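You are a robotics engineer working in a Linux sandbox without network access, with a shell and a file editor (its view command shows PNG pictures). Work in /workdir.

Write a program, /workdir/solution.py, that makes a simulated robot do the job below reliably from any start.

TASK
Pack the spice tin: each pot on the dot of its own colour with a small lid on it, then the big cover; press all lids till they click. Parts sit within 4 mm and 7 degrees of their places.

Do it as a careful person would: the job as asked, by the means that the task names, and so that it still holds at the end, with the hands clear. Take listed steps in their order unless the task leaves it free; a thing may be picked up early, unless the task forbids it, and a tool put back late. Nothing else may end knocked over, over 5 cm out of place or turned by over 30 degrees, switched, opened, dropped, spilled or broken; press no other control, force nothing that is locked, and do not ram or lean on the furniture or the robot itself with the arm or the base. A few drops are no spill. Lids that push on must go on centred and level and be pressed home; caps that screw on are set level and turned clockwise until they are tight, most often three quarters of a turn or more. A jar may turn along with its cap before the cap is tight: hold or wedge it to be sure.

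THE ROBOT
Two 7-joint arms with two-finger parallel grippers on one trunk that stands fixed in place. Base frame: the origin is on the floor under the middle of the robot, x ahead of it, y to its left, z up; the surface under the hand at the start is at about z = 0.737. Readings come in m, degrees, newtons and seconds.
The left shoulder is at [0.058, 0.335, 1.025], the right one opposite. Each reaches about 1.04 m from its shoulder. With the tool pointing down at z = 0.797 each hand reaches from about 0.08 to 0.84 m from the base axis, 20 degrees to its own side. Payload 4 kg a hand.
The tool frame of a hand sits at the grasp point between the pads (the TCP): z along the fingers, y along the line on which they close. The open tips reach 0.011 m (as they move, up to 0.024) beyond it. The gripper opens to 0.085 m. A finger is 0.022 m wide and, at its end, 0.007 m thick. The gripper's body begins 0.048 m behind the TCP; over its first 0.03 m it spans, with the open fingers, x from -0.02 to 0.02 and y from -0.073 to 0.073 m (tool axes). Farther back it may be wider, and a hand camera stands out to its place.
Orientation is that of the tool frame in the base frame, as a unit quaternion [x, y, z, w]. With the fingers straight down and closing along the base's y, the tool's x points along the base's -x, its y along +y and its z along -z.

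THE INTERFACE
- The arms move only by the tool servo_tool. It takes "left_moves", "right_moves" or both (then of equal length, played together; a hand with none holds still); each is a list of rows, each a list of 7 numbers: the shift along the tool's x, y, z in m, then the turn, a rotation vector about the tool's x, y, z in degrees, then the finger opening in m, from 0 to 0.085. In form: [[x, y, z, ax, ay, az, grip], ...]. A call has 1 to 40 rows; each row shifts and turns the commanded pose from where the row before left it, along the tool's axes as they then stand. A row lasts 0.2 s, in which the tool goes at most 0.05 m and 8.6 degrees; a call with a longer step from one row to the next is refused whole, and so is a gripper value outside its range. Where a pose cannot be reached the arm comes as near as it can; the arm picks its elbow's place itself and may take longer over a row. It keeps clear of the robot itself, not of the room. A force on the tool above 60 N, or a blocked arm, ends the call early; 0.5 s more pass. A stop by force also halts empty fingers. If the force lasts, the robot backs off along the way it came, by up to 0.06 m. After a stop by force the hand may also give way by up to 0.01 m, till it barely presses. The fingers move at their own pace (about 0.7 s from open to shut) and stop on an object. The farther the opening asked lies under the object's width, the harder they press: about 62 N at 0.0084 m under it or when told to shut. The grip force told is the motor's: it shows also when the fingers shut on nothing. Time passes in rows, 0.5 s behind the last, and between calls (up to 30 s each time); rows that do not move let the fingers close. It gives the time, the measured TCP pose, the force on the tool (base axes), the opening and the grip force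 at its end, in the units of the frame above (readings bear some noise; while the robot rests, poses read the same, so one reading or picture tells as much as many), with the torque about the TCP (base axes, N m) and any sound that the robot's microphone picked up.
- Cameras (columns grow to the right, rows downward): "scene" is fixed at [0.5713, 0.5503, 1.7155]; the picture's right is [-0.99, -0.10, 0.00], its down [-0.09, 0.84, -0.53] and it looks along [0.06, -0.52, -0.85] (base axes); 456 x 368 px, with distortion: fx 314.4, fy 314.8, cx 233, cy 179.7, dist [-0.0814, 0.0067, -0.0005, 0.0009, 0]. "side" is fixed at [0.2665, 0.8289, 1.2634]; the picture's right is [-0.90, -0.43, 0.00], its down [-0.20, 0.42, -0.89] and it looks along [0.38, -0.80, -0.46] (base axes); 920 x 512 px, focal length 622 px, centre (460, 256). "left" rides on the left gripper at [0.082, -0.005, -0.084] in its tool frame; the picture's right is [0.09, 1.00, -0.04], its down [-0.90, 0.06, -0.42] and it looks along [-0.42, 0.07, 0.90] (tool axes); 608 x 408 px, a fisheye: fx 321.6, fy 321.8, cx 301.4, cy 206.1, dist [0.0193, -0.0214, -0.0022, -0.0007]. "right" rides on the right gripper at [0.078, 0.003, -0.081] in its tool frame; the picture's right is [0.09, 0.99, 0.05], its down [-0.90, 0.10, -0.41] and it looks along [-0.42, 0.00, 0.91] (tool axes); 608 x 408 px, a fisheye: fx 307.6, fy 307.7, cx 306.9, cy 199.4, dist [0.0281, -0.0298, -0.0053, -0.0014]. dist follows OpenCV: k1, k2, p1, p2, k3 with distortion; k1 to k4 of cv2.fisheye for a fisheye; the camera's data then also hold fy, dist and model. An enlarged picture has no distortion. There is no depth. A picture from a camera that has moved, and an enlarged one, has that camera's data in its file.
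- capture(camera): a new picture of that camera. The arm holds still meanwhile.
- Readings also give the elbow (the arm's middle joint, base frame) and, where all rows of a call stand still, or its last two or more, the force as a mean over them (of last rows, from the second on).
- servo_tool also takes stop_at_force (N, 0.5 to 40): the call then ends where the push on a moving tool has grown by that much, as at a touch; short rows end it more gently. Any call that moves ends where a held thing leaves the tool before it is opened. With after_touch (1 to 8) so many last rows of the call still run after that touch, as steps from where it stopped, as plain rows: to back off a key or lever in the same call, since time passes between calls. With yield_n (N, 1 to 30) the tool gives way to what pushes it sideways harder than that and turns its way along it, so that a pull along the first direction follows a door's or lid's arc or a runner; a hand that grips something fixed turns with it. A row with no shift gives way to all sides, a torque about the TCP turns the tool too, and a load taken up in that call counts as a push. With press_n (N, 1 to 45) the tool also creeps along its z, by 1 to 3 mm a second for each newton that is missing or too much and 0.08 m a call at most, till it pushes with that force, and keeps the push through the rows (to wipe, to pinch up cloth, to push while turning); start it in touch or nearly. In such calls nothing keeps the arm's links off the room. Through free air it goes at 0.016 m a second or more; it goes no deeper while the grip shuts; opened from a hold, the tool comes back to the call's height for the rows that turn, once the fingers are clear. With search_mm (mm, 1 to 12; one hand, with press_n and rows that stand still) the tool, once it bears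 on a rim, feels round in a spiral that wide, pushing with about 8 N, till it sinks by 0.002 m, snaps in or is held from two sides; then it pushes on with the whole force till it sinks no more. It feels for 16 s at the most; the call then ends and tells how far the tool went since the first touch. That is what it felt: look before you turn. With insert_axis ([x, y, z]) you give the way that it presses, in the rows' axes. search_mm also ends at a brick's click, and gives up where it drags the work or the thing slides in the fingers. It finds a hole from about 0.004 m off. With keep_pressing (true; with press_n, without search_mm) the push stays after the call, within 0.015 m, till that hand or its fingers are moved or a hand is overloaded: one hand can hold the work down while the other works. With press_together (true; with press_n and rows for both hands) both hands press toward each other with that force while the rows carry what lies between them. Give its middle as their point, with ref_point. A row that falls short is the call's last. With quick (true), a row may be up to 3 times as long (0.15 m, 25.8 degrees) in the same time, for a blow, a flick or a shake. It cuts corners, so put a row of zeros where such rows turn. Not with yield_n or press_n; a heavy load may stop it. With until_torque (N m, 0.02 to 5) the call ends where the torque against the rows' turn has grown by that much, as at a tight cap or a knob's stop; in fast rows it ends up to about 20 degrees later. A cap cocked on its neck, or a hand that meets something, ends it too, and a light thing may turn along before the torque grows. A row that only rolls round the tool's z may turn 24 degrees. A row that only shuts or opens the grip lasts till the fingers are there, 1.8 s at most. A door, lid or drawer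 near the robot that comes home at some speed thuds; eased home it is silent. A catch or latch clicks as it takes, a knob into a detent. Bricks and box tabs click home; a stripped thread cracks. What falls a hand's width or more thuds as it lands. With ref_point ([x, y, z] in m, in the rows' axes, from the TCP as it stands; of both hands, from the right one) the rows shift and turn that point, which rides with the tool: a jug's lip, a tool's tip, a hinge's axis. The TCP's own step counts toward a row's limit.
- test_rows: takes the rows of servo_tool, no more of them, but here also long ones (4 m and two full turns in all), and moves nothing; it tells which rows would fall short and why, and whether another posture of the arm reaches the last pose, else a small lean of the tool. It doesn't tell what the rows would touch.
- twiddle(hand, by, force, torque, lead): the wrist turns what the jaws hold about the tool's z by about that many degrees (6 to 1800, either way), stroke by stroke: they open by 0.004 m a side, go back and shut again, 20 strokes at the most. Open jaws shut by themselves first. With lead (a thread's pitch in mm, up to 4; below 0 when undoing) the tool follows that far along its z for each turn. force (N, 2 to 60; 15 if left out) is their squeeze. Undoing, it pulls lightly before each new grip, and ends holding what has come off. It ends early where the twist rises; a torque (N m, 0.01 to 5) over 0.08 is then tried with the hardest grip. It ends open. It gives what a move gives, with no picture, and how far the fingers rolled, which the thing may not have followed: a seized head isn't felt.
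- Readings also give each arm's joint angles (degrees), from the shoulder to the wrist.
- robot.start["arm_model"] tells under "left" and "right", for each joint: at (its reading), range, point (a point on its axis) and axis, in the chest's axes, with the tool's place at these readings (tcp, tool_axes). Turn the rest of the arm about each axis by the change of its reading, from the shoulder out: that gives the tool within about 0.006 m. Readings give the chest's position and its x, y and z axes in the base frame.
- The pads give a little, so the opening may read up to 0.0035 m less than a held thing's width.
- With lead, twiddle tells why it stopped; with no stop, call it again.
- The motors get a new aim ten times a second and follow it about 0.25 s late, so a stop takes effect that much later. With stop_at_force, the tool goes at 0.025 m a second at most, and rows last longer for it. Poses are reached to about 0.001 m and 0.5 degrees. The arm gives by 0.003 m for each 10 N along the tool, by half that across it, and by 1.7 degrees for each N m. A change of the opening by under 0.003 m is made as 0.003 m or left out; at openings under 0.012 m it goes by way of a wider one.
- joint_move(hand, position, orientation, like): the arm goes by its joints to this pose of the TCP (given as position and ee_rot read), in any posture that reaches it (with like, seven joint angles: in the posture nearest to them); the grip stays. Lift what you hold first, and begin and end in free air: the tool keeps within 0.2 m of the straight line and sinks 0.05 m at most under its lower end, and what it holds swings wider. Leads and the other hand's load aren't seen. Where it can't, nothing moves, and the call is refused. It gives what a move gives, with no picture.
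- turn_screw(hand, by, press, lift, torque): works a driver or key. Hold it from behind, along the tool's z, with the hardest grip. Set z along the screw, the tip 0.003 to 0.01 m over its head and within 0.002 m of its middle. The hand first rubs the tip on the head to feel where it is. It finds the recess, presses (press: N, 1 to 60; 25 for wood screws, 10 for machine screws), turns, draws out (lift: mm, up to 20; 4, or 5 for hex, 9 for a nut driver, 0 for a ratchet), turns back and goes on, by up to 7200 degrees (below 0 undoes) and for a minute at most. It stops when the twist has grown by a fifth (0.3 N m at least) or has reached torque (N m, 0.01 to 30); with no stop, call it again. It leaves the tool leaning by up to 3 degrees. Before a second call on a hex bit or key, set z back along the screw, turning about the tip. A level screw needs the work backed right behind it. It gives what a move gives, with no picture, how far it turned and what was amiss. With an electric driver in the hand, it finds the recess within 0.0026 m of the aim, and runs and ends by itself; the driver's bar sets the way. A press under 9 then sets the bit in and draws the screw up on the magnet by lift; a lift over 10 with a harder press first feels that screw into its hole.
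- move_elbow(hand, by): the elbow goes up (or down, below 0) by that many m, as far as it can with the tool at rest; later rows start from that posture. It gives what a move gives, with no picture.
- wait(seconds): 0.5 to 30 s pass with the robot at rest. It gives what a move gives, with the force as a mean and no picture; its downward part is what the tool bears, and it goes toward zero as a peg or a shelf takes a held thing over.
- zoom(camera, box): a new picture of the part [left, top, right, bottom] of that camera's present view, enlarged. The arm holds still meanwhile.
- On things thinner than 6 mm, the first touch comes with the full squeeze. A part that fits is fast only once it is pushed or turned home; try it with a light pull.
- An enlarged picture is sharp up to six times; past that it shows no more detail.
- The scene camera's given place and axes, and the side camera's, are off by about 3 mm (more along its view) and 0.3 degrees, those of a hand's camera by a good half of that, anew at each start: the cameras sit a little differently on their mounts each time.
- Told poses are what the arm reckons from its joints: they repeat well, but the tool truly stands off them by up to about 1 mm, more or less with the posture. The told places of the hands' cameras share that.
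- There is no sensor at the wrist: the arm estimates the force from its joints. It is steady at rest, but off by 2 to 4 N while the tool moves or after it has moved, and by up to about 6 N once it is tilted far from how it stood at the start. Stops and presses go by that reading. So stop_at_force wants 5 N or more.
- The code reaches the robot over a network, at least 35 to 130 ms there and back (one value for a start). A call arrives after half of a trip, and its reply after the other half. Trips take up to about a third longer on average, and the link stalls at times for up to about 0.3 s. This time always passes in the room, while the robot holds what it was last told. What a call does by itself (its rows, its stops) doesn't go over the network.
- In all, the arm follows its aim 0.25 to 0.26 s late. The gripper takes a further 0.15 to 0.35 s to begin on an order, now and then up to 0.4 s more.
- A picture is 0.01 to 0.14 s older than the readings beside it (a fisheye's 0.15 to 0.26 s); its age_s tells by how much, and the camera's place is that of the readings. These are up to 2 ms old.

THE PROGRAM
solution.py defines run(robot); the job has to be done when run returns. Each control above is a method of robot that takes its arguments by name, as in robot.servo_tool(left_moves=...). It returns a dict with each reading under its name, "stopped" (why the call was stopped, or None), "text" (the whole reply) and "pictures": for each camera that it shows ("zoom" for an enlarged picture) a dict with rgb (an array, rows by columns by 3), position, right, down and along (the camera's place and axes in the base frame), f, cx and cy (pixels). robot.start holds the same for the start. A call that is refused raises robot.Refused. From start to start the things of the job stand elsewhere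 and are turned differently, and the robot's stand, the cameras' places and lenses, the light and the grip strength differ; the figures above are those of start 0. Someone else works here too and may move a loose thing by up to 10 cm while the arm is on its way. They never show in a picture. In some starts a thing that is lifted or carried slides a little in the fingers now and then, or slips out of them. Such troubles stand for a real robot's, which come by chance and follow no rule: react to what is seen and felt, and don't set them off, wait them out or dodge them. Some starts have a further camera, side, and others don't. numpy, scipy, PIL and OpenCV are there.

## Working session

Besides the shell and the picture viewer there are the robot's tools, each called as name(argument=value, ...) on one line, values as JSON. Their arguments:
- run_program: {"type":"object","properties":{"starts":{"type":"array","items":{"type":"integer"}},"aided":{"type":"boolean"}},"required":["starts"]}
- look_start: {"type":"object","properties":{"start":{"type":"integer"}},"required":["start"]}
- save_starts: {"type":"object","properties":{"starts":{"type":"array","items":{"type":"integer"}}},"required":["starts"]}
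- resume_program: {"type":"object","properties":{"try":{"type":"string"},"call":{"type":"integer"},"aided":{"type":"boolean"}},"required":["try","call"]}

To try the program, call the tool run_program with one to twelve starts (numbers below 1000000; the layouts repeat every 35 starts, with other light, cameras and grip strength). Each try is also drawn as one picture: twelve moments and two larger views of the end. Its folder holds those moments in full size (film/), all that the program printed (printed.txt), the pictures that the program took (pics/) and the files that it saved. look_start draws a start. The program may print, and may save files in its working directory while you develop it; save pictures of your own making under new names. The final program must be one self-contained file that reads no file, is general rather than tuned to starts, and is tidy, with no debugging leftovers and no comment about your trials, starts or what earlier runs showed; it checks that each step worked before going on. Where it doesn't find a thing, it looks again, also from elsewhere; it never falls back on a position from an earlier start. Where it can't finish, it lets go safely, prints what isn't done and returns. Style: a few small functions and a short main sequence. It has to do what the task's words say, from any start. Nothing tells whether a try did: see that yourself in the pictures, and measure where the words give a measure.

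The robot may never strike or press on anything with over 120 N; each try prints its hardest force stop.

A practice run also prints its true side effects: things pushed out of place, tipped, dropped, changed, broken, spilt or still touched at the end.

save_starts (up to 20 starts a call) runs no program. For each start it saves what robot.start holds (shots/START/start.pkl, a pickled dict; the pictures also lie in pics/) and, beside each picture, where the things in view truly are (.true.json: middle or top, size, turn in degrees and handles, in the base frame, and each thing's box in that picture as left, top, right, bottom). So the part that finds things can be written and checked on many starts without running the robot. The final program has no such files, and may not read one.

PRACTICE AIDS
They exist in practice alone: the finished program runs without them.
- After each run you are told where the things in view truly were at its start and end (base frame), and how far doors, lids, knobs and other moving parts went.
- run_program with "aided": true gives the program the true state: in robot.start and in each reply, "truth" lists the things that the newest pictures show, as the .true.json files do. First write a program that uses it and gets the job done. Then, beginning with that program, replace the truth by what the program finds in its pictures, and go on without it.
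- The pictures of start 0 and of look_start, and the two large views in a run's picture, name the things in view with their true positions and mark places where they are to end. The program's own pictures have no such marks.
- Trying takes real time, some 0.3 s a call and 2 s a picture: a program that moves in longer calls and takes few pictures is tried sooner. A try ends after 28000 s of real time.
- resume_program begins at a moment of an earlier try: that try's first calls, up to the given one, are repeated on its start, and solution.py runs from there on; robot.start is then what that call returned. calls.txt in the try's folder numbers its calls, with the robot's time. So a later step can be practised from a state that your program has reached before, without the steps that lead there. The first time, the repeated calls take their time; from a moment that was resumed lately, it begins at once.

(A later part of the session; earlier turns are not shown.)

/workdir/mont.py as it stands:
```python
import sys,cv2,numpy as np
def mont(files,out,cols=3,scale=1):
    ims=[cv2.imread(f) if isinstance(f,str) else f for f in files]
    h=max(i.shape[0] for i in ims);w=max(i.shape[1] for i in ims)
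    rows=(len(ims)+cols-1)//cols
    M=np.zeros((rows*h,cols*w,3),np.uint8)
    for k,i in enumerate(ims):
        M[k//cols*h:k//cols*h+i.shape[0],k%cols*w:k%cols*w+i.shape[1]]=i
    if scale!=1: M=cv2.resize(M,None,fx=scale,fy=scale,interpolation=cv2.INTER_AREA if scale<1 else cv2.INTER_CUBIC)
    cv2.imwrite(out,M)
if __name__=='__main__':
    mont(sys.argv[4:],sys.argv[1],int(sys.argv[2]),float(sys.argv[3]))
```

run_program(starts=[0], aided=true)

```text
start 0: the program ran to its end; ended at 117 s after 118 calls; force stops 0; side effects: none; picture: runs/005_start0/film.png
truly, at the start (base frame, m): spice tin middle [0.671, -0.038, 0.768], turned -118.0 degrees; turmeric pot middle [0.569, 0.298, 0.76], turned -92.0 degrees; chilli pot middle [0.748, 0.269, 0.76], turned 177.0 degrees; coriander pot middle [0.76, 0.16, 0.76], turned 92.0 degrees; mustard pot middle [0.65, 0.295, 0.76], turned -56.0 degrees; salt pot middle [0.69, 0.163, 0.76], turned 132.0 degrees; cumin pot middle [0.684, 0.383, 0.76], turned 179.0 degrees; lentil pot middle [0.561, 0.166, 0.76], turned -84.0 degrees; pot lid middle [0.582, 0.383, 0.751], turned -134.0 degrees; pot lid middle [0.793, 0.356, 0.751], turned 142.0 degrees; pot lid middle [0.564, -0.245, 0.751], turned -166.0 degrees; pot lid middle [0.569, -0.322, 0.751], turned -132.0 degrees; pot lid middle [0.597, -0.411, 0.751], turned 66.0 degrees; pot lid middle [0.644, -0.202, 0.751], turned 64.0 degrees; pot lid middle [0.724, -0.187, 0.751], turned 84.0 degrees; tin cover middle [0.714, -0.336, 0.759], turned -66.0 degrees
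truly, at the end (base frame, m): spice tin middle [0.673, -0.037, 0.768], turned -119.0 degrees; turmeric pot middle [0.673, -0.036, 0.76], turned -119.0 degrees; chilli pot middle [0.748, 0.269, 0.76], turned 177.0 degrees; coriander pot middle [0.76, 0.16, 0.76], turned 92.0 degrees; mustard pot middle [0.651, 0.295, 0.76], turned -55.0 degrees; salt pot middle [0.69, 0.163, 0.76], turned 132.0 degrees; cumin pot middle [0.684, 0.383, 0.76], turned 179.0 degrees; lentil pot middle [0.561, 0.166, 0.76], turned -84.0 degrees; pot lid middle [0.733, -0.038, 0.752], turned -174.0 degrees; pot lid middle [0.673, -0.036, 0.784], turned 109.0 degrees; pot lid middle [0.564, -0.245, 0.751], turned -166.0 degrees; pot lid middle [0.569, -0.322, 0.751], turned -132.0 degrees; pot lid middle [0.597, -0.411, 0.751], turned 66.0 degrees; pot lid middle [0.644, -0.202, 0.751], turned 64.0 degrees; pot lid middle [0.724, -0.187, 0.751], turned 84.0 degrees; tin cover middle [0.673, -0.037, 0.809], turned -40.0 degrees
2, 2.4, 4.5] T=[-0.74, -0.18, -0.09] w=0.0245 gf=61.6  []
right t=96.3 p=[ 0.7095 -0.3363  0.8641] err=[-0.8 -0.3 -1. ] rerr=[ 0.13 -0.06 -0.01] F=[-0.7, 0.7, -1.6] T=[-0.21, -0.14, -0.21] w=0.0245 gf=61.5  []
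   TRUE {'name': 'tin cover', 'centre': [0.714, -0.336, 0.843], 'size': [0.197, 0.197, 0.036], 'yaw': -66.0, 'tilt': 0, 'foot_top_z': [0.824, 0.861]}
right t=98.8 p=[ 0.6689 -0.0392  0.9241] err=[ 1.3  0.4 -1. ] rerr=[-0.29  0.07  0.04] F=[-0.8, -0.2, 0.6] T=[-0.18, -0.19, -0.06] w=0.0245 gf=61.6  []
left t=103.1 p=[0.5498 0.1494 0.8192] err=[-0.2 -0.6 -0.8] rerr=[-0.02  0.21 -0.12] F=[2.2, 3.1, -3.2] T=[-0.32, 0.12, -0.07] w=0.0304 gf=0.0  []
left t=107.7 p=[0.4942 0.3003 0.9762] err=[-0.8 -0.1  0.9] rerr=[-0.16 -0.28  0.1 ] F=[2.9, 2.6, -3.7] T=[-0.31, 0.15, 0.09] w=0.0304 gf=0.1  []
right t=108.8 p=[ 0.6669 -0.0398  0.8653] err=[-0.7 -0.2  0.2] rerr=[ 0.24 -0.16 -0.02] F=[-1.9, -0.2, -0.1] T=[-0.14, -0.32, -0.07] w=0.0245 gf=61.6  []
   TRUE {'name': 'tin cover', 'centre': [0.671, -0.037, 0.844], 'size': [0.197, 0.197, 0.036], 'yaw': -40.0, 'tilt': 0, 'foot_top_z': [0.826, 0.863]}
right t=111.6 p=[ 0.6696 -0.0387  0.8316] err=[-0.   0.9 16.5] rerr=[-0.   -0.1   0.03] F=[-2.1, -0.5, 2.2] T=[-0.08, -0.1, -0.1] w=0.0245 gf=61.7  ["stopped in row 2 (right hand): the force on the tool changed by as much as was asked; the commanded pose now lies on the row's line, as far along as the tool got"]
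   TRUE {'name': 'tin cover', 'centre': [0.673, -0.037, 0.81], 'size': [0.197, 0.197, 0.036], 'yaw': -40.0, 'tilt': 0, 'foot_top_z': [0.792, 0.829]}
right t=113.8 p=[ 0.6698 -0.0389  0.8302] err=[ 0.2  0.7 25.1] rerr=[ 0.31 -0.51  0.18] F=[-1.0, -1.5, -0.2] T=[0.21, -0.07, 0.15] w=0.0245 gf=61.7  ['heard: snap', "stopped in row 1 (right hand): the force on the tool changed by as much as was asked; the commanded pose now lies on the row's line, as far along as the tool got"]
   TRUE {'name': 'tin cover', 'centre': [0.674, -0.037, 0.809], 'size': [0.197, 0.197, 0.036], 'yaw': -40.0, 'tilt': 0, 'foot_top_z': [0.791, 0.827]}
right t=115.3 p=[ 0.6692 -0.0391  0.8304] err=[-0.6 -0.2  0.2] rerr=[-0.12  0.57 -0.12] F=[-1.2, -1.8, 2.3] T=[0.08, -0.14, 0.16] w=0.0451 gf=0.1  []
right t=116.6 p=[ 0.667  -0.0388  0.9251] err=[-0.6  0.8 -0. ] rerr=[-0.21  0.21  0.06] F=[-0.4, 0.1, 1.9] T=[-0.29, -0.05, 0.12] w=0.0451 gf=0.1  []
   TRUE {'name': 'tin cover', 'centre': [0.673, -0.037, 0.809], 'size': [0.197, 0.197, 0.036], 'yaw': -40.0, 'tilt': 0, 'foot_top_z': [0.791, 0.827]}
```

```bash
cd /workdir; cat > pr.sh <<'E'
sed -E "s/: the force on the tool changed[^\"]*//; s/'size': [^]]*\], //; s/T=\[[^]]*\]//; s/rerr=\[[^]]*\]//" $1/printed.txt | grep -vE "^(left|right)_(pos|ee|for|tor|grip|elb)|^chest"
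E
bash pr.sh runs/005_start0 | head -100; ls runs/005_start0/pics/ | grep png | tr '\n' ' '
```

```text
left t=2.3 p=[0.4998 0.2493 1.1004] err=[-0.2 -0.7  0.4]  F=[2.2, 2.4, -4.8]  w=0.0851 gf=0.2  []
right t=4.7 p=[ 0.4998 -0.2506  1.1002] err=[-0.2 -0.6  0.2]  F=[-1.8, -1.0, 1.8]  w=0.0851 gf=0.1  []
t: 13.4
left_joint angles: [-18.6, 11.2, -25.9, 112.3, 8.8, 37.8, -7.4]
right_joint angles: [-46.5, -16.4, -54.0, 133.7, 18.5, -3.4, 146.7]
t: 22.0
left_joint angles: [-18.6, 11.2, -25.9, 112.3, 8.8, 37.8, -7.4]
right_joint angles: [-18.1, 11.1, -25.1, 112.4, 8.1, 37.5, -6.6]
left t=24.3 p=[0.5748 0.3822 0.8449] err=[-0.4 -0.2 -0.2]  F=[2.5, 2.5, -2.7]  w=0.0357 gf=0.0  []
   TRUE {'name': 'pot lid', 'centre': [0.582, 0.383, 0.751], 'yaw': -134.0, 'tilt': 0, 'foot_top_z': [0.741, 0.762]}
left t=25.6 p=[0.5745 0.3823 0.8449] err=[-0.7 -0.1 -0.2]  F=[1.4, 1.8, -4.1]  w=0.0357 gf=0.1  []
left t=26.6 p=[0.5755 0.3821 0.7894] err=[ 0.3 -0.3 -0.7]  F=[1.1, 1.3, -3.4]  w=0.0357 gf=0.0  []
left t=28.3 p=[0.5752 0.3822 0.7745] err=[ 0.  -0.2  9.4]  F=[0.6, 1.2, 1.3]  w=0.0357 gf=0.2  ["stopped in row 1 (left hand)"]
left t=29.2 p=[0.5754 0.3824 0.7763] err=[ 0.2  0.2 -0.2]  F=[1.6, 2.7, -3.9]  w=0.0357 gf=0.0  []
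left t=30.6 p=[0.5753 0.3824 0.7763] err=[-0.1  0.   0. ]  F=[1.5, 2.7, -4.0]  w=0.0133 gf=61.7  []
   TRUE {'name': 'pot lid', 'centre': [0.583, 0.383, 0.751], 'yaw': -134.0, 'tilt': 0, 'foot_top_z': [0.741, 0.762]}
left t=31.9 p=[0.5753 0.3822 0.8453] err=[ 0.1 -0.2  0.2]  F=[2.6, 3.0, -4.8]  w=0.0133 gf=61.5  []
   TRUE {'name': 'pot lid', 'centre': [0.583, 0.383, 0.82], 'yaw': -134.0, 'tilt': 0, 'foot_top_z': [0.81, 0.831]}
   TRUE {'name': 'mustard pot', 'centre': [0.65, 0.295, 0.76], 'yaw': -56.0, 'tilt': 0, 'foot_top_z': [0.741, 0.779]}
left t=33.5 p=[0.5836 0.2956 0.8453] err=[0.4 0.1 0.2]  F=[0.6, 1.5, -3.6]  w=0.0133 gf=62.1  []
left t=34.7 p=[0.6454 0.2953 0.8441] err=[-0.8 -0.2 -1. ]  F=[0.2, 1.2, -4.4]  w=0.0133 gf=61.8  []
left t=35.7 p=[0.6466 0.2953 0.8214] err=[ 0.4 -0.2  1.3]  F=[2.4, 1.7, -3.4]  w=0.0133 gf=61.3  []
   TRUE {'name': 'pot lid', 'centre': [0.654, 0.295, 0.796], 'yaw': -143.0, 'tilt': 0, 'foot_top_z': [0.786, 0.807]}
left t=37.6 p=[0.6508 0.2957 0.8142] err=[ 4.6  0.2 19.1]  F=[-0.5, 2.6, -0.9]  w=0.0133 gf=61.4  ["stopped in row 1 (left hand)"]
   TRUE {'name': 'pot lid', 'centre': [0.659, 0.295, 0.789], 'yaw': -143.0, 'tilt': 3, 'foot_top_z': [0.777, 0.802]}
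   TRUE {'name': 'mustard pot', 'centre': [0.652, 0.295, 0.762], 'yaw': -56.0, 'tilt': 5, 'foot_top_z': [0.739, 0.785]}
left t=38.8 p=[0.6463 0.2958 0.8243] err=[ 0.1  0.3 -0.8]  F=[2.6, 1.5, -3.5]  w=0.0133 gf=61.6  []
   TRUE {'name': 'pot lid', 'centre': [0.654, 0.295, 0.799], 'yaw': -143.0, 'tilt': 1, 'foot_top_z': [0.788, 0.811]}
   TRUE {'name': 'mustard pot', 'centre': [0.651, 0.295, 0.76], 'yaw': -55.0, 'tilt': 0, 'foot_top_z': [0.741, 0.779]}
left t=40.2 p=[0.6464 0.2959 0.8852] err=[0.2 0.4 0.1]  F=[1.9, 2.4, -3.3]  w=0.0133 gf=61.4  []
left t=42.8 p=[ 0.6565 -0.0333  0.884 ] err=[ 0.3 -0.9 -1.1]  F=[3.7, 1.6, -2.7]  w=0.0133 gf=61.9  []
left t=44.0 p=[ 0.7287 -0.0318  0.8847] err=[-0.3  0.9 -0.4]  F=[1.0, 1.4, -4.0]  w=0.0133 gf=61.9  []
   TRUE {'name': 'pot lid', 'centre': [0.736, -0.036, 0.86], 'yaw': -168.0, 'tilt': 1, 'foot_top_z': [0.848, 0.871]}
   TRUE {'name': 'mustard pot', 'centre': [0.651, 0.295, 0.76], 'yaw': -55.0, 'tilt': 0, 'foot_top_z': [0.741, 0.779]}
left t=45.4 p=[ 0.7306 -0.0338  0.8285] err=[ 1.6 -1.1  3.4]  F=[2.9, 2.1, -0.8]  w=0.0133 gf=61.9  []
left t=46.8 p=[ 0.7302 -0.0339  0.8282] err=[ 1.2 -1.2 33.1]  F=[1.8, 3.0, -1.3]  w=0.0133 gf=61.6  ["stopped in row 1 (left hand)"]
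   TRUE {'name': 'mustard pot', 'centre': [0.651, 0.295, 0.76], 'yaw': -55.0, 'tilt': 0, 'foot_top_z': [0.741, 0.779]}
left t=48.5 p=[ 0.73   -0.0327  0.8281] err=[-0.2  1.2 -0.1]  F=[2.8, 2.3, -2.9]  w=0.0297 gf=0.1  []
left t=49.5 p=[ 0.7287 -0.0327  0.885 ] err=[-0.3 -0.  -0.1]  F=[1.3, 0.7, -2.6]  w=0.0297 gf=0.1  []
   TRUE {'name': 'pot lid', 'centre': [0.733, -0.038, 0.752], 'yaw': -174.0, 'tilt': 0, 'foot_top_z': [0.742, 0.763]}
   TRUE {'name': 'mustard pot', 'centre': [0.651, 0.295, 0.76], 'yaw': -55.0, 'tilt': 0, 'foot_top_z': [0.741, 0.779]}
   TRUE {'name': 'spice tin', 'centre': [0.673, -0.037, 0.768], 'yaw': -119.0, 'tilt': 0, 'foot_top_z': [0.737, 0.8]}
left t=52.6 p=[0.7894 0.3555 0.8446] err=[ 0.9 -0.4 -0.6]  F=[1.0, 2.3, -2.6]  w=0.0357 gf=0.0  []
   TRUE {'name': 'pot lid', 'centre': [0.793, 0.356, 0.751], 'yaw': 142.0, 'tilt': 0, 'foot_top_z': [0.741, 0.762]}
left t=53.8 p=[0.7879 0.3553 0.8461] err=[-0.6 -0.6  0.9]  F=[1.5, 2.5, -3.2]  w=0.0357 gf=0.1  []
left t=54.8 p=[0.7891 0.356  0.7894] err=[ 0.6  0.1 -0.8]  F=[0.7, 2.3, -2.1]  w=0.0357 gf=0.1  []
left t=56.5 p=[0.7885 0.356  0.7745] err=[-0.   0.1  9.3]  F=[1.0, 2.0, -1.4]  w=0.0357 gf=0.0  ["stopped in row 1 (left hand)"]
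left t=57.4 p=[0.7884 0.3559 0.7767] err=[-0.1 -0.1  0.2]  F=[1.4, 2.2, -2.4]  w=0.0357 gf=0.1  []
left t=59.1 p=[0.7885 0.3559 0.7767] err=[0.1 0.  0. ]  F=[1.5, 2.1, -2.3]  w=0.0133 gf=61.7  []
   TRUE {'name': 'pot lid', 'centre': [0.793, 0.356, 0.751], 'yaw': 142.0, 'tilt': 0, 'foot_top_z': [0.741, 0.762]}
left t=60.3 p=[0.7879 0.3556 0.8446] err=[-0.6 -0.3 -0.6]  F=[1.7, 0.7, -3.7]  w=0.0133 gf=62.0  []
   TRUE {'name': 'pot lid', 'centre': [0.793, 0.356, 0.82], 'yaw': 142.0, 'tilt': 0, 'foot_top_z': [0.809, 0.83]}
   TRUE {'name': 'turmeric pot', 'centre': [0.569, 0.298, 0.76], 'yaw': -92.0, 'tilt': 0, 'foot_top_z': [0.741, 0.779]}
left t=63.0 p=[0.5051 0.2975 0.8447] err=[ 0.6 -0.9 -0.5]  F=[0.9, 2.2, -4.2]  w=0.0133 gf=61.8  []
left t=64.2 p=[0.5645 0.3033 0.8449] err=[-0.   1.  -0.3]  F=[1.1, 0.2, -2.5]  w=0.0133 gf=61.3  []
left t=65.2 p=[0.5648 0.3016 0.8209] err=[ 0.3 -0.7  0.7]  F=[1.7, 1.6, -2.5]  w=0.0133 gf=62.0  []
   TRUE {'name': 'pot lid', 'centre': [0.57, 0.301, 0.795], 'yaw': 136.0, 'tilt': 0, 'foot_top_z': [0.785, 0.806]}
left t=67.1 p=[0.5646 0.3014 0.8094] err=[ 0.1 -0.9 14.2]  F=[-0.1, 3.6, -2.3]  w=0.0133 gf=61.6  ['heard: snap', "stopped in row 1 (left hand)"]
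   TRUE {'name': 'pot lid', 'centre': [0.569, 0.301, 0.784], 'yaw': 136.0, 'tilt': 0, 'foot_top_z': [0.774, 0.795]}
   TRUE {'name': 'turmeric pot', 'centre': [0.569, 0.301, 0.76], 'yaw': -92.0, 'tilt': 0, 'foot_top_z': [0.741, 0.779]}
left t=68.4 p=[0.5648 0.3025 0.825 ] err=[ 0.3  0.2 -0.2]  F=[2.9, 2.7, -4.5]  w=0.0133 gf=61.4  []
   TRUE {'name': 'pot lid', 'centre': [0.569, 0.302, 0.8], 'yaw': 137.0, 'tilt': 0, 'foot_top_z': [0.789, 0.81]}
   TRUE {'name': 'turmeric pot', 'centre': [0.569, 0.302, 0.775], 'yaw': -91.0, 'tilt': 0, 'foot_top_z': [0.756, 0.795]}
left t=69.8 p=[0.564  0.3026 0.8856] err=[-0.5  0.3  0.4]  F=[0.4, 1.6, -4.3]  w=0.0133 gf=62.2  []
left t=73.0 p=[ 0.5966 -0.035   0.8852] err=[-0.7  0.4 -0. ]  F=[1.7, 0.7, -3.1]  w=0.0133 gf=62.1  []
left t=74.9 p=[ 0.6665 -0.0327  0.8841] err=[-0.7 -1.  -1.1]  F=[1.4, 1.4, -3.1]  w=0.0133 gf=61.5  []
   TRUE {'name': 'pot lid', 'centre': [0.67, -0.035, 0.859], 'yaw': 109.0, 'tilt': 1, 'foot_top_z': [0.848, 0.87]}
   TRUE {'name': 'turmeric pot', 'centre': [0.67, -0.035, 0.835], 'yaw': -119.0, 'tilt': 1, 'foot_top_z': [0.815, 0.854]}
left t=77.2 p=[ 0.6684 -0.0324  0.8264] err=[ 1.2 -0.7  1.2]  F=[0.9, 1.9, -2.9]  w=0.0133 gf=61.9  []
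left t=79.0 p=[ 0.6673 -0.0321  0.8092] err=[ 0.1 -0.4 14. ]  F=[0.9, 1.2, -2.4]  w=0.0133 gf=61.3  ["stopped in row 1 (left hand)"]
   TRUE {'name': 'turmeric pot', 'centre': [0.671, -0.035, 0.76], 'yaw': -119.0, 'tilt': 0, 'foot_top_z': [0.741, 0.779]}
left t=80.5 p=[ 0.6669 -0.0319  0.8084] err=[-0.4  0.2 -0.8]  F=[1.0, 1.5, -3.0]  w=0.0304 gf=0.0  []
left t=82.3 p=[ 0.667  -0.0314  0.8844] err=[-0.2  0.3 -0.8]  F=[1.3, 0.9, -3.6]  w=0.0304 gf=0.1  []
   TRUE {'name': 'pot lid', 'centre': [0.671, -0.035, 0.784], 'yaw': 109.0, 'tilt': 0, 'foot_top_z': [0.773, 0.795]}
   TRUE {'name': 'turmeric pot', 'centre': [0.671, -0.035, 0.76], 'yaw': -119.0, 'tilt': 0, 'foot_top_z': [0.741, 0.779]}
   TRUE {'name': 'spice tin', 'centre': [0.672, -0.036, 0.768], 'yaw': -119.0, 'tilt': 0, 'foot_top_z': [0.737, 0.8]}
left t=85.5 p=[0.4933 0.301  0.9745] err=[-1.7  0.6 -0.8]  F=[0.7, -1.3, -2.7]  w=0.0304 gf=0.0  []
   TRUE {'name': 'tin cover', 'centre': [0.714, -0.336, 0.759], 'yaw': -66.0, 'tilt': 0, 'foot_top_z': [0.741, 0.777]}
right t=88.3 p=[ 0.7103 -0.3362  0.8761] err=[ 0.  -0.2  1. ]  F=[-1.3, -0.2, 0.9]  w=0.0451 gf=0.0  []
   TRUE {'name': 'tin cover', 'centre': [0.714, -0.336, 0.759], 'yaw': -66.0, 'tilt': 0, 'foot_top_z': [0.741, 0.777]}
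right t=90.5 p=[ 0.7107 -0.336   0.8048] err=[ 0.4 -0.  -0.3]  F=[-1.3, -0.6, 1.5]  w=0.0451 gf=0.0  []
right t=92.7 p=[ 0.7099 -0.3358  0.778 ] err=[-0.4  0.2 12.9]  F=[-2.6, -0.2, 2.1]  w=0.0451 gf=0.1  ["stopped in row 1 (right hand)"]
right t=93.6 p=[ 0.7098 -0.3356  0.78  ] err=[-0.1  0.2  0. ]  F=[-1.9, -0.2, 0.6]  w=0.0451 gf=0.0  []
right t=95.0 p=[ 0.7103 -0.3359  0.7805] err=[ 0.5 -0.3  0.5]  F=[-1.2, 2.4, 4.5]  w=0.0245 gf=61.6  []
right t=96.3 p=[ 0.7095 -0.3363  0.8641] err=[-0.8 -0.3 -1. ]  F=[-0.7, 0.7, -1.6]  w=0.0245 gf=61.5  []
   TRUE {'name': 'tin cover', 'centre': [0.714, -0.336, 0.843], 'yaw': -66.0, 'tilt': 0, 'foot_top_z': [0.824, 0.861]}
right t=98.8 p=[ 0.6689 -0.0392  0.9241] err=[ 1.3  0.4 -1. ]  F=[-0.8, -0.2, 0.6]  w=0.0245 gf=61.6  []
left t=103.1 p=[0.5498 0.1494 0.8192] err=[-0.2 -0.6 -0.8]  F=[2.2, 3.1, -3.2]  w=0.0304 gf=0.0  []
left t=107.7 p=[0.4942 0.3003 0.9762] err=[-0.8 -0.1  0.9]  F=[2.9, 2.6, -3.7]  w=0.0304 gf=0.1  []
right t=108.8 p=[ 0.6669 -0.0398  0.8653] err=[-0.7 -0.2  0.2]  F=[-1.9, -0.2, -0.1]  w=0.0245 gf=61.6  []
   TRUE {'name': 'tin cover', 'centre': [0.671, -0.037, 0.844], 'yaw': -40.0, 'tilt': 0, 'foot_top_z': [0.826, 0.863]}
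right t=111.6 p=[ 0.6696 -0.0387  0.8316] err=[-0.   0.9 16.5]  F=[-2.1, -0.5, 2.2]  w=0.0245 gf=61.7  ["stopped in row 2 (right hand)"]
   TRUE {'name': 'tin cover', 'centre': [0.673, -0.037, 0.81], 'yaw': -40.0, 'tilt': 0, 'foot_top_z': [0.792, 0.829]}
right t=113.8 p=[ 0.6698 -0.0389  0.8302] err=[ 0.2  0.7 25.1]  F=[-1.0, -1.5, -0.2]  w=0.0245 gf=61.7  ['heard: snap', "stopped in row 1 (right hand)"]
   TRUE {'name': 'tin cover', 'centre': [0.674, -0.037, 0.809], 'yaw': -40.0, 'tilt': 0, 'foot_top_z': [0.791, 0.827]}
right t=115.3 p=[ 0.6692 -0.0391  0.8304] err=[-0.6 -0.2  0.2]  F=[-1.2, -1.8, 2.3]  w=0.0451 gf=0.1  []
right t=116.6 p=[ 0.667  -0.0388  0.9251] err=[-0.6  0.8 -0. ]  F=[-0.4, 0.1, 1.9]  w=0.0451 gf=0.1  []
   TRUE {'name': 'tin cover', 'centre': [0.673, -0.037, 0.809], 'yaw': -40.0, 'tilt': 0, 'foot_top_z': [0.791, 0.827]}
000_left.png 000_right.png 000_scene.png 000_side.png 002_left.png 004_right.png 009_left.png 010_right.png 012_left.png 013_side.png 020_zoom.png 022_left.png 023_zoom.png 024_side.png 027_left.png 029_left.png 031_zoom.png 033_zoom.png 034_zoom.png 037_zoom.png 038_zoom.png 040_left.png 042_left.png 045_zoom.png 046_zoom.png 049_zoom.png 053_zoom.png 054_zoom.png 055_zoom.png 056_left.png 058_left.png 059_side.png 066_zoom.png 069_left.png 070_zoom.png 071_side.png 073_left.png 075_left.png 077_zoom.png 080_zoom.png 081_zoom.png 083_zoom.png 084_zoom.png 086_left.png 089_left.png 091_zoom.png 092_zoom.png 096_zoom.png 099_zoom.png 100_zoom.png 101_zoom.png 102_left.png 105_side.png 107_right.png 108_side.png 115_right.png 116_zoom.png 120_left.png 121_zoom.png 125_right.png 126_zoom.png 128_zoom.png 131_zoom.png 134_right.png 135_zoom.png 
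```

```bash
cd /workdir; P=runs/005_start0/pics; python3 mont.py v/a.png 3 1 $(for n in 002_left 004_right 009_left 010_right 012_left 022_left 027_left 029_left 042_left 073_left 086_left 089_left; do echo $P/$n.png; done);  python3 mont.py v/b.png 3 1 $(for n in 102_left 107_right 115_right 125_right 134_right 121_zoom; do echo $P/$n.png; done)
```

```text
(no output)
```

View /workdir/v/a.png

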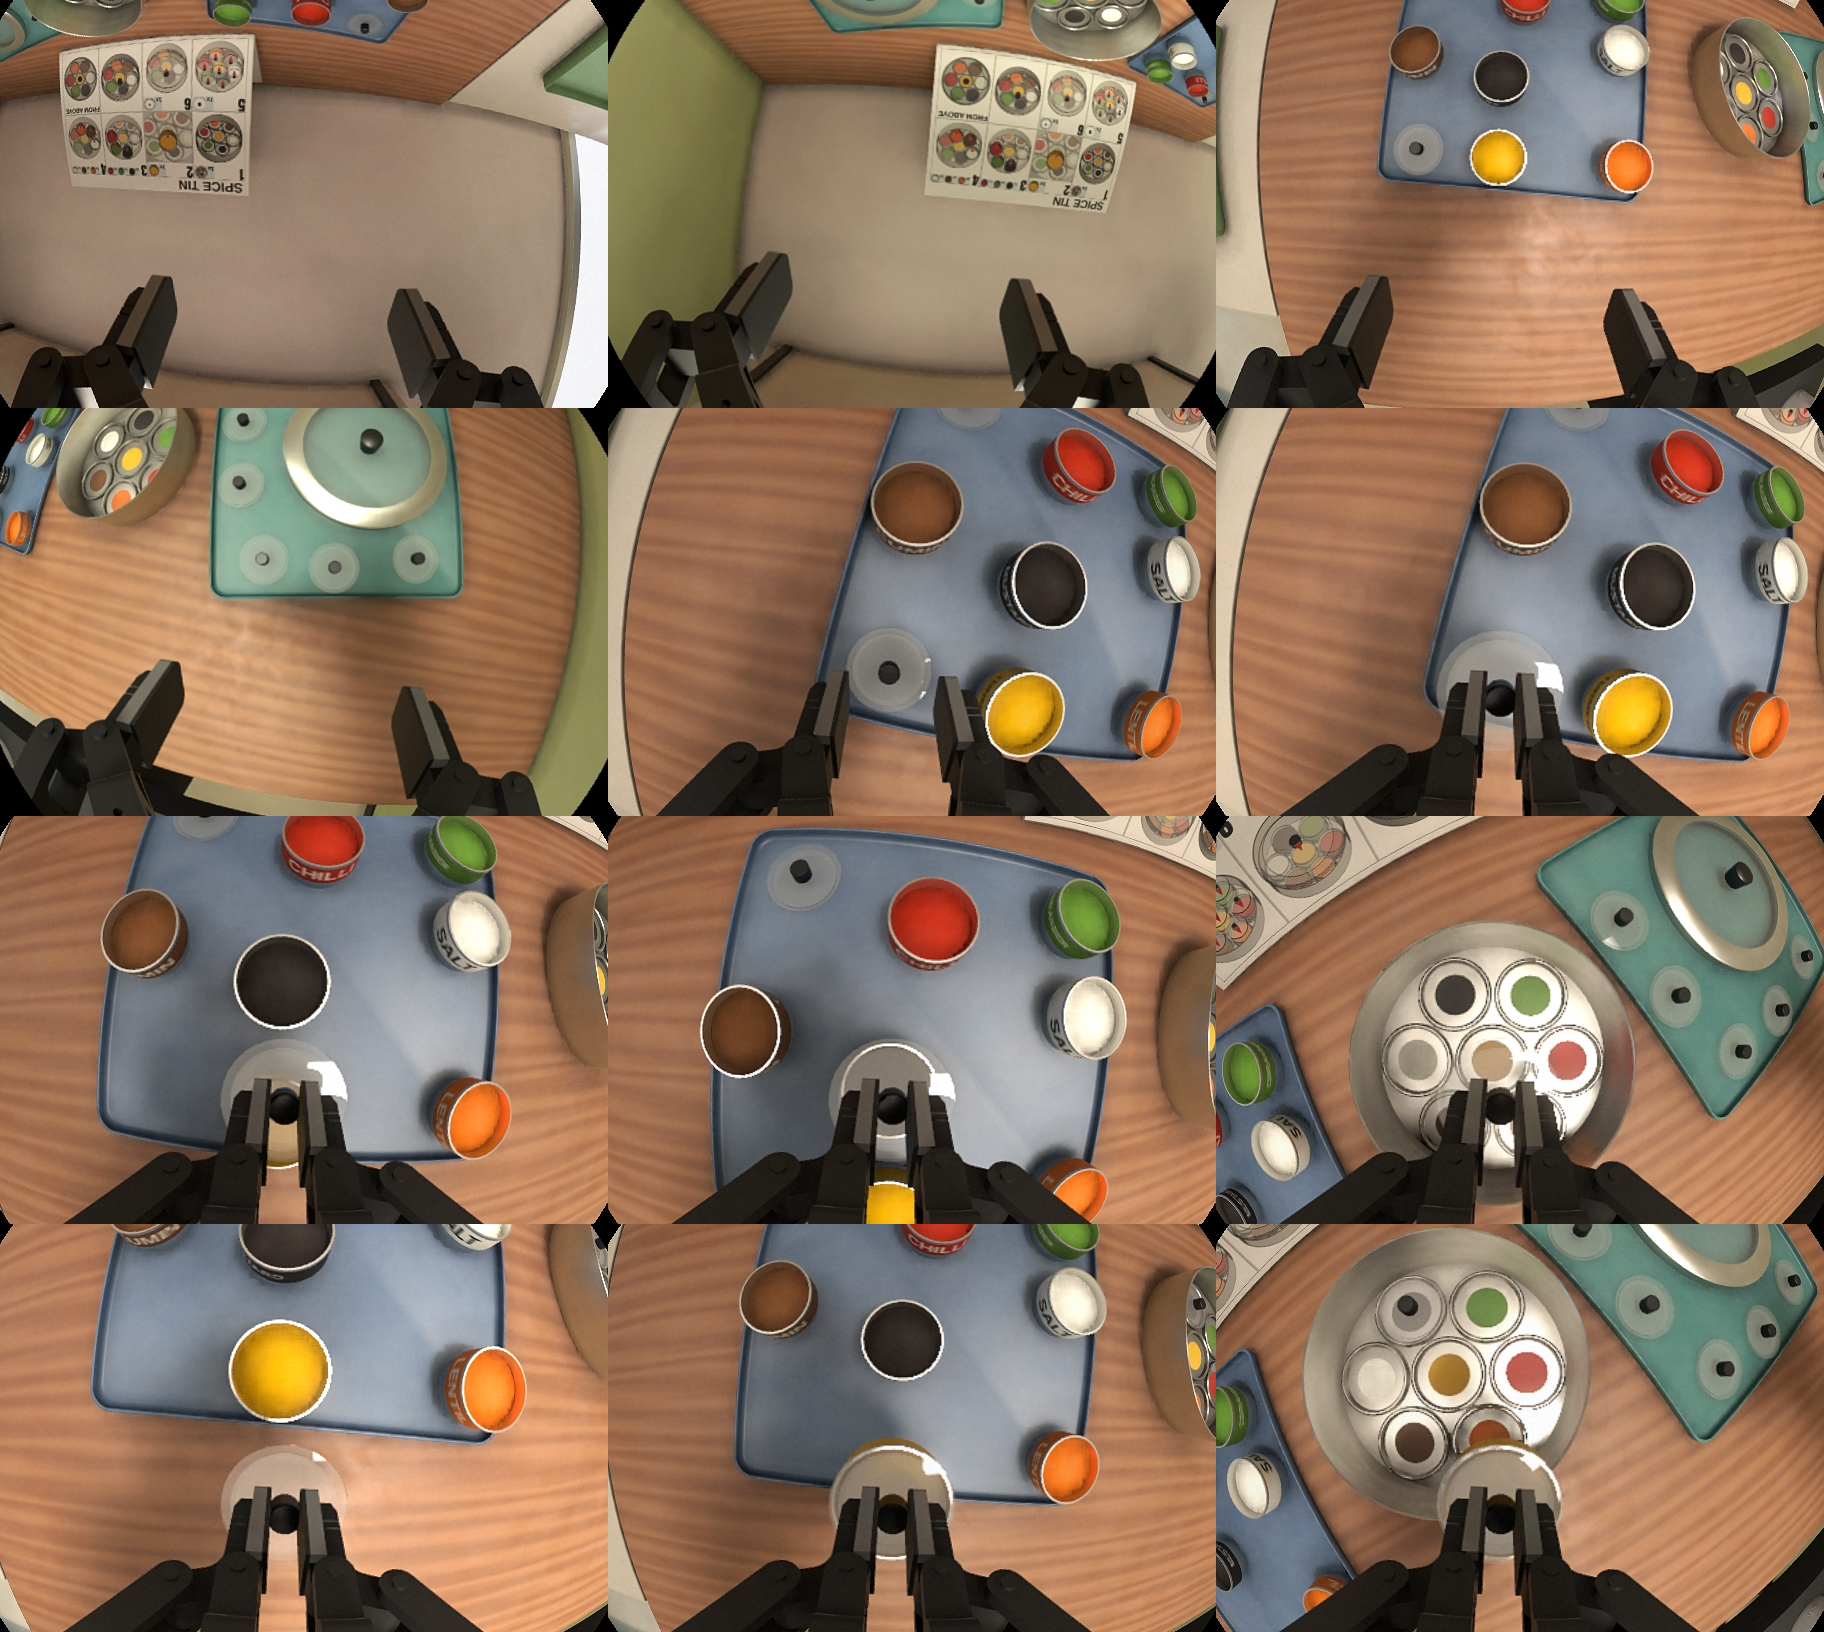

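View /workdir/v/b.png

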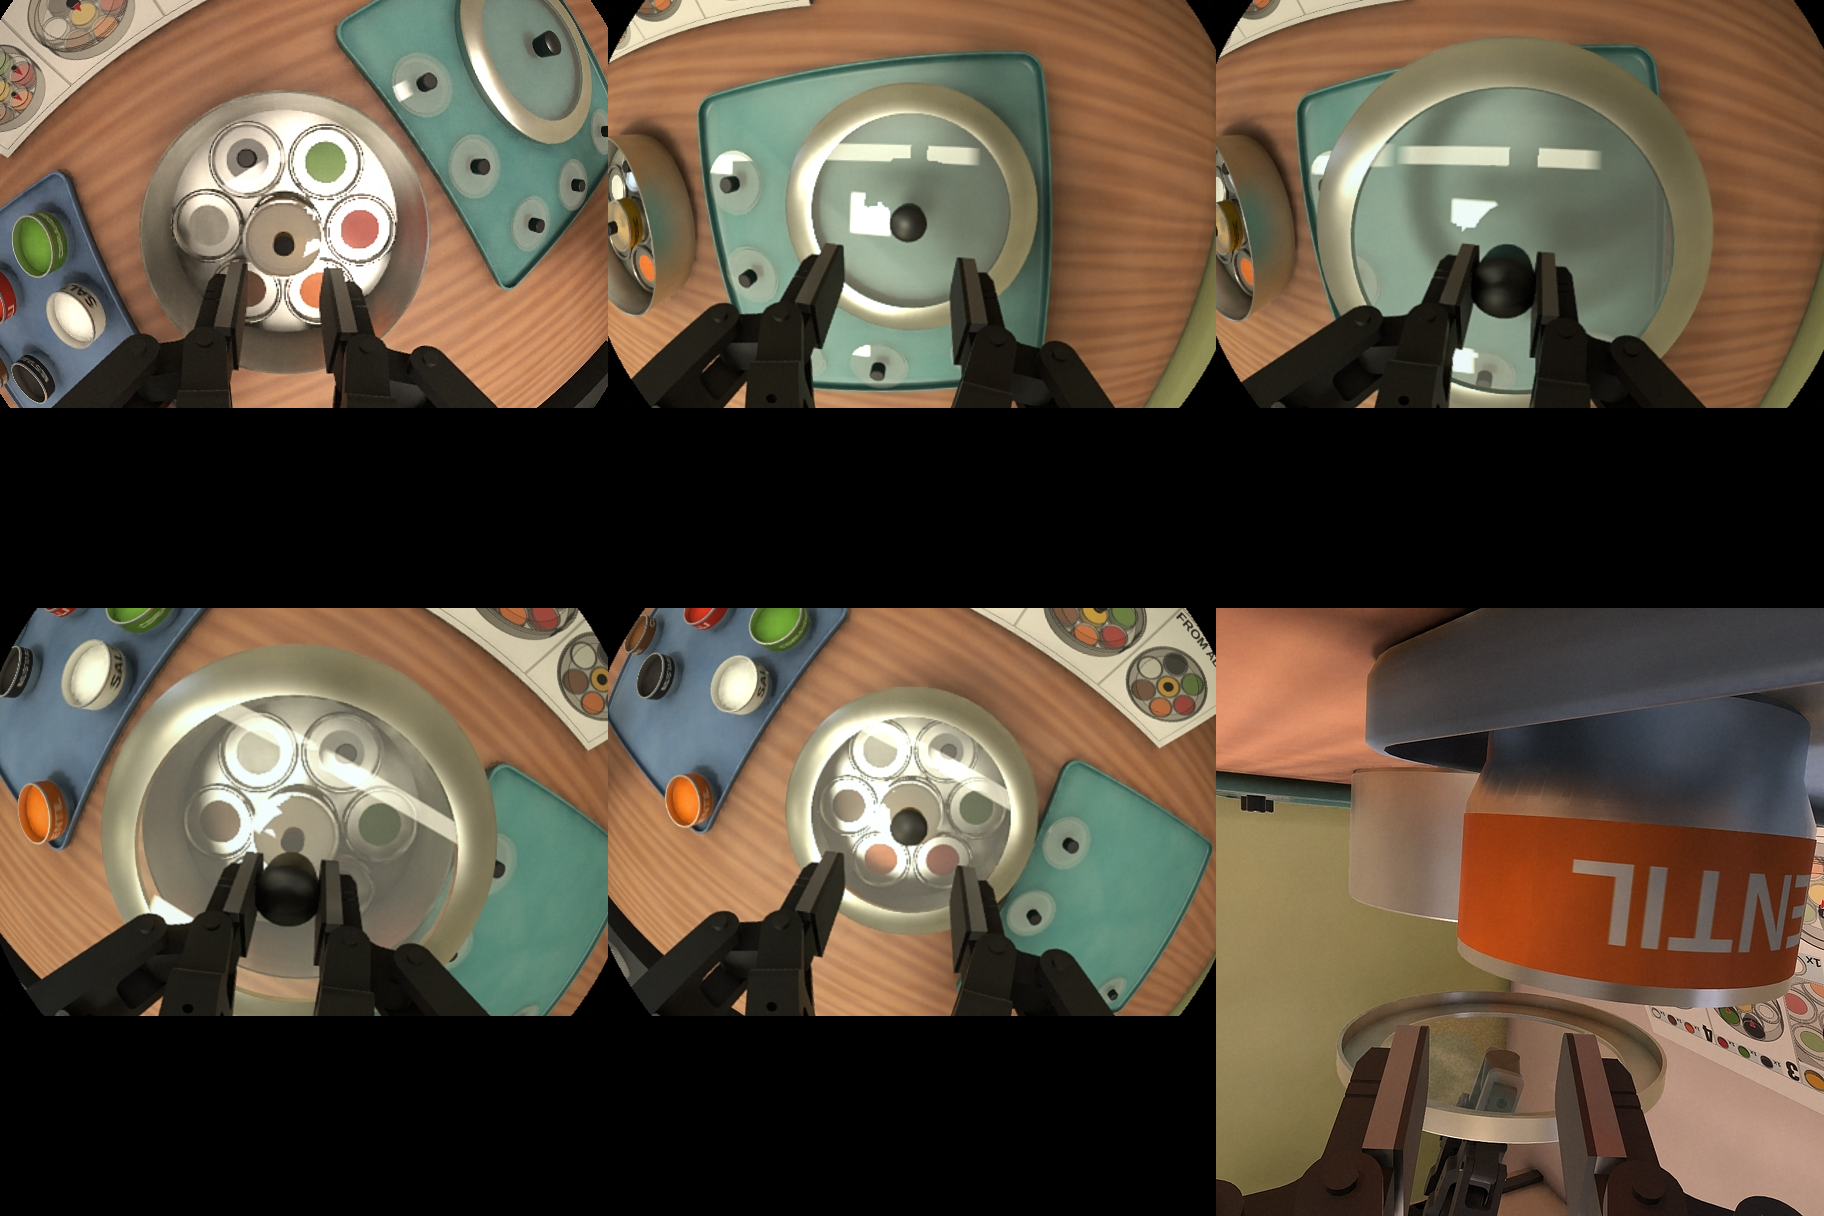

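```bash
cd /workdir; cat > aided1.py <<'E'
import numpy as np, cv2, pickle
from scipy.spatial.transform import Rotation as Rot
TIP=0.0236
UP=np.array([0,0,1.])
LOG=[]
class Arm:
    def __init__(s,robot,name):
        s.robot,s.name=robot,name
        s.side=1 if name=='left' else -1
        s.shoulder=np.array([0.06,0.335*s.side])
        s.opening=0.085;s.tilt=0;s.reply=robot.start;s.aim,s.turn=s.pose()
    def pose(s):
        return np.array(s.reply[s.name+'_position']),Rot.from_quat(s.reply[s.name+'_ee_rot'])
    def need(s,P):
        d=np.linalg.norm(np.array(P[:2])-s.shoulder)
        return max(0,np.degrees(np.arcsin(min(1,(d-0.70)/0.333))) if d>0.7 else 0)
    def frame(s,P):
        v=np.array(P[:2])-s.shoulder;d=np.linalg.norm(v);a=0.333*np.sin(np.radians(s.tilt))+1e-6
        dl=np.degrees(np.arccos(np.clip((d*d+a*a-0.29**2)/(2*d*a),0,1))) if s.tilt>3 else 0
        return Rot.from_euler('ZYX',[np.degrees(np.arctan2(v[1],v[0]))-s.side*dl,-s.tilt,180],degrees=True)
    def nib(s):
        t=np.radians(s.tilt);R=Rot.from_euler('ZYX',[0,-s.tilt,180],degrees=True)
        return np.array([0,0,TIP])-R.inv().apply([0.008*np.sin(t),0,0.009*np.sin(t)])
    def tip(s):
        p,R=s.pose();return p+R.apply(s.nib())
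    def send(s,rows,tag='',**k):
        s.reply=r=s.robot.servo_tool(**{s.name+'_moves':rows},**k)
        p,R=s.pose();e=p-s.aim;er=(s.turn.inv()*R).as_rotvec()
        n=s.name
        print(f"{n[0]} {tag} t={r['t']:.1f} tip={np.round(s.tip(),4)} tilt={s.tilt:.0f} err={np.round(e*1000,1)} {np.degrees(np.linalg.norm(er)):.1f} F={r[n+'_force']} w={r[n+'_grip_width']} J={np.round(r[n+'_joint angles']).astype(int)}",[l[:90] for l in r['text'].split('\n') if not l.startswith(("left_","right_","chest","t:","left joints allow","right joints allow"))])
        w=1 if r['stopped'] or np.linalg.norm(e)>0.004 else 0.3
        s.aim=s.aim+w*e;s.turn=s.turn*Rot.from_rotvec(w*er)
        return r
    def move(s,*pts,step=0.04,tag='',**k):
        rows=[]
        for P in pts:
            R=s.frame(P);p=np.array(P)-R.apply(s.nib());dr=(s.turn.inv()*R).as_rotvec()
            n=int(max(np.linalg.norm(p-s.aim)/step,np.degrees(np.linalg.norm(dr))/8))+1
            rows+=[[*(s.turn*Rot.from_rotvec(dr*i/n)).inv().apply((p-s.aim)/n),*np.degrees(dr)/n,s.opening] for i in range(n)]
            s.aim,s.turn=p,R
        return s.send(np.array(rows).tolist(),tag,**k)
    def grip(s,o):
        s.opening=o;return s.send([[0,0,0,0,0,0,o]],'grip')
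    def width(s): return s.reply[s.name+'_grip_width']
    def ready(s):
        s.tilt=5;P=[0.45,0.36*s.side,0.98];R=s.frame(P)
        s.reply=s.robot.joint_move(hand=s.name,position=list(P-R.apply(s.nib())),orientation=list(R.as_quat()),like=[0,30,0,80,0,60,0])
        s.aim,s.turn=s.pose()
    def park(s):
        s.tilt=0;s.move([0.36,0.38*s.side,0.97],tag='park')
    def look(s,tag):
        r=s.robot.capture(camera=s.name)
        pic=dict(r['pictures'][s.name]);pic['rgb']=cv2.imencode('.png',pic['rgb'])[1]
        LOG.append(dict(tag=tag,arm=s.name,pic=pic,truth=r['truth'],tip=s.tip(),tilt=s.tilt,pose=(s.pose()[0],s.pose()[1].as_quat()),width=s.width()))
        return r['truth']
    def back(s,P,d):
        h=s.frame(P).apply([1,0,0])*[1,1,0]
        return np.array(P)-d*h/np.linalg.norm(h)
def near(T,name,P):
    T=[t for t in T if t['name']==name]
    return min(T,key=lambda t:np.linalg.norm(np.array(t['centre'][:len(P)])-P)) if T else None
def at(P,z): return np.array([P[0],P[1],z])
def inhand(a,T,name):
    t=near(T,name,a.tip())
    if t is None: print('  INHAND none');return np.zeros(3)
    e=at(t['centre'],t['foot_top_z'][1])-a.tip()
    h=a.frame(a.tip()).apply([1,0,0]);Y=Rot.from_euler('z',np.arctan2(h[1],h[0]))
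    e=Y.inv().apply(e)
    print('  INHAND',np.round(e*1000,1),'tilt',t['tilt'],'w',a.width(),t['centre'])
    return e
class Lost(Exception):pass
def check(a,name):
    if a.width()<0.008:
        T=a.look('lost');print('  LOST',name,a.tip(),[(t['name'],t['centre'],t['tilt']) for t in T if np.linalg.norm(np.array(t['centre'][:2])-a.tip()[:2])<0.12])
        a.robot.wait(seconds=2)
        T=a.look('lost');print('  LOST2',name,a.tip(),[(t['name'],t['centre'],t['tilt']) for t in T if np.linalg.norm(np.array(t['centre'][:2])-a.tip()[:2])<0.12 or t['tilt']>3])
        raise Lost()
def pick(a,name,P,tilt,Z,s):
    a.tilt=tilt;a.opening=0.036 if name=='pot lid' else 0.05
    a.move(a.back(at(P,Z+0.10),0.04),tag='over')
    t=near(a.look('pre '+name),name,P[:2])
    if np.linalg.norm(np.array(t['centre'][:2])-P[:2])>0.004: print('  MOVED',name,P,t)
    for i in range(3):
        P=np.array(t['centre']);top=t['foot_top_z'][1]
        a.move(at(P,Z+0.10),at(P,top+0.012),tag='close')
        t=near(a.look('close '+name),name,P[:2])
        if np.linalg.norm(np.array(t['centre'][:2])-P[:2])<0.003: break
        print('  MOVED late',name,P,t);a.move(at(P,Z+0.10))
    a.move(at(P,top-(0.0135 if name=='pot lid' else 0.022)*s+0.002),tag='down')
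    a.grip(0)
    inhand(a,a.look('gripped '+name),name)
    a.move(at(P,Z+0.10),tag='lift');check(a,name)
def run(robot):
    try: main(robot)
    finally: pickle.dump(LOG,open('log.pkl','wb'))
def main(robot):
    T0=robot.start['truth']
    tin=near(T0,'spice tin',[0,0]);Z=tin['foot_top_z'][0];s=tin['size'][0]/0.198
    pots=[t for t in T0 if t['name'].endswith(' pot')]
    arms=[Arm(robot,'left'),Arm(robot,'right')]
    for a in arms:a.ready()
    def survey(full):
        lids=[]
        for a in arms:
            a.opening=0.085
            for x,y,t in ((0.45,0.36,5),(0.68,0.38,25),(0.68,0.12,25),(0.45,0.12,5)):
                a.tilt=t;a.move([x,y*a.side,0.96],tag='survey')
                for t in a.look('survey'):
                    if t['name']=='pot lid' and t['centre'][2]<Z+0.03 and t['centre'] not in lids: lids.append(t['centre'])
            if full:
                for d,z,t in ((0.03,0.13,22),(0.09,0.12,8)):
                    a.tilt=t;a.move(a.back(at(tin['centre'],Z+z),d),tag='tin');a.look('tin')
            a.park()
        return lids
    lids=survey(True)
    A,B=arms if np.mean([p['centre'][1] for p in pots])>tin['centre'][1] else arms[::-1]
    def seat(k,tin):
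        an=np.radians(tin['yaw']+60*k)
        return at(tin['centre'],Z)+(k>0)*0.0642*s*np.array([np.cos(an),np.sin(an),0])
    for k,pot in enumerate(pots):
      try:
        print('=====',k,pot['name'])
        lids.sort(key=lambda l:np.linalg.norm(np.array(l[:2])-A.shoulder));lid=lids.pop(0)
        if A.need(lid)>18 or lid[1]*A.side<-0.25:
            A.park()
            pick(B,'pot lid',lid,max(5,B.need(lid)),Z,s)
            lid=np.array([0.42,tin['centre'][1]*0.5,Z])
            B.move(at(lid,Z+0.10),at(lid,Z+0.022),tag='carry');check(B,'pot lid')
            inhand(B,B.look('held lid'),'pot lid')
            B.move(at(lid,Z),stop_at_force=6,tag='set');B.grip(0.036);B.move(at(lid,Z+0.1));B.park()
        P=np.array(pot['centre'])
        pick(A,'pot lid',lid,max(5,A.need(lid),A.need(P),A.need(seat(k,tin))),Z,s)
        A.move(A.back(at(P,Z+0.10),0.065),tag='carry');check(A,'pot lid')
        T=A.look('pre pot');e=inhand(A,T,'pot lid');t=near(T,pot['name'],P)
        if np.linalg.norm(t['centre']-P)>0.004: print('  MOVED',pot,t)
        for i in range(3):
            P=np.array(t['centre']);top=t['foot_top_z'][1];Q=A.back(P,e[0])
            A.move(at(Q,Z+0.10),at(Q,top+0.02),tag='close');check(A,'pot lid')
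            T=A.look('close pot');e=inhand(A,T,'pot lid');t=near(T,pot['name'],P)
            if np.linalg.norm(t['centre']-P)<0.003: break
            print('  MOVED late',pot,t);A.move(at(Q,Z+0.10))
        for f in (5,10,15,25,40):
            r=A.move(at(Q,top-0.015),stop_at_force=f,tag=f'press{f}')
            print('  DEPTH',round((A.tip()[2]+e[2]-top)*1000,1))
            if 'snap' in r['text']: print('  SNAP',f);break
        else: print('  NOSNAP')
        A.move(at(A.tip(),Z+0.135),tag='lift pot');check(A,'pot')
        T=A.look('held pot');e=inhand(A,T,'pot lid');t=near(T,pot['name'],P);print('  POT',t['centre'],t['tilt'])
        A.move(A.back(at(tin['centre'],Z+0.135),0.10),tag='carry pot');check(A,'pot')
        T=A.look('pre seat');e=inhand(A,T,'pot lid');t=near(T,'spice tin',P)
        if np.linalg.norm(np.array(t['centre'])-tin['centre'])>0.004: print('  MOVED',tin,t)
        tin=t;Q=A.back(seat(k,tin),e[0])
        A.move(at(Q,Z+0.135),tag='over seat');check(A,'pot')
        inhand(A,A.look('over seat'),'pot lid')
        A.move(at(Q,Z+0.03),stop_at_force=8,tag='seat');A.grip(0.028)
        A.move(at(Q,Z+0.11),A.back(at(tin['centre'],Z+0.12),0.07))
        T=A.look('seated');t=near(T,pot['name'],P);tin=near(T,'spice tin',P)
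        print('  SEATED',np.round((t['centre']-seat(k,tin))*1000,1),t['tilt'],tin['centre'])
      except Lost:
        for a in arms: a.opening=0.05;a.move(at(a.tip(),max(a.tip()[2],Z+0.135)));a.park()
    A.park()
    cv=near(T0,'tin cover',[0,0])['centre']
    pick(B,'tin cover',cv,max(5,B.need(cv),B.need(tin['centre'])),Z,s)
    B.move(at(B.tip(),Z+0.12),B.back(at(tin['centre'],Z+0.12),0.16),tag='carry');check(B,'cover')
    T=B.look('pre tin');e=inhand(B,T,'tin cover');tin=near(T,'spice tin',[0,0]);Q=B.back(tin['centre'],e[0])
    B.move(at(Q,Z+0.12),at(Q,Z+0.10));T=B.look('over tin');inhand(B,T,'tin cover')
    for f in (5,10,15,20,25,30,40):
        r=B.move(at(Q,Z+0.04),stop_at_force=f,tag=f'press{f}')
        print('  DEPTH',round((B.tip()[2]+e[2]-tin['foot_top_z'][1])*1000,1))
        if 'snap' in r['text']: print('  COVERSNAP',f);break
    B.grip(0.05);B.move(at(Q,Z+0.16));B.look('done');B.park()
E
cp aided1.py solution.py
```

```text
(no output)
```

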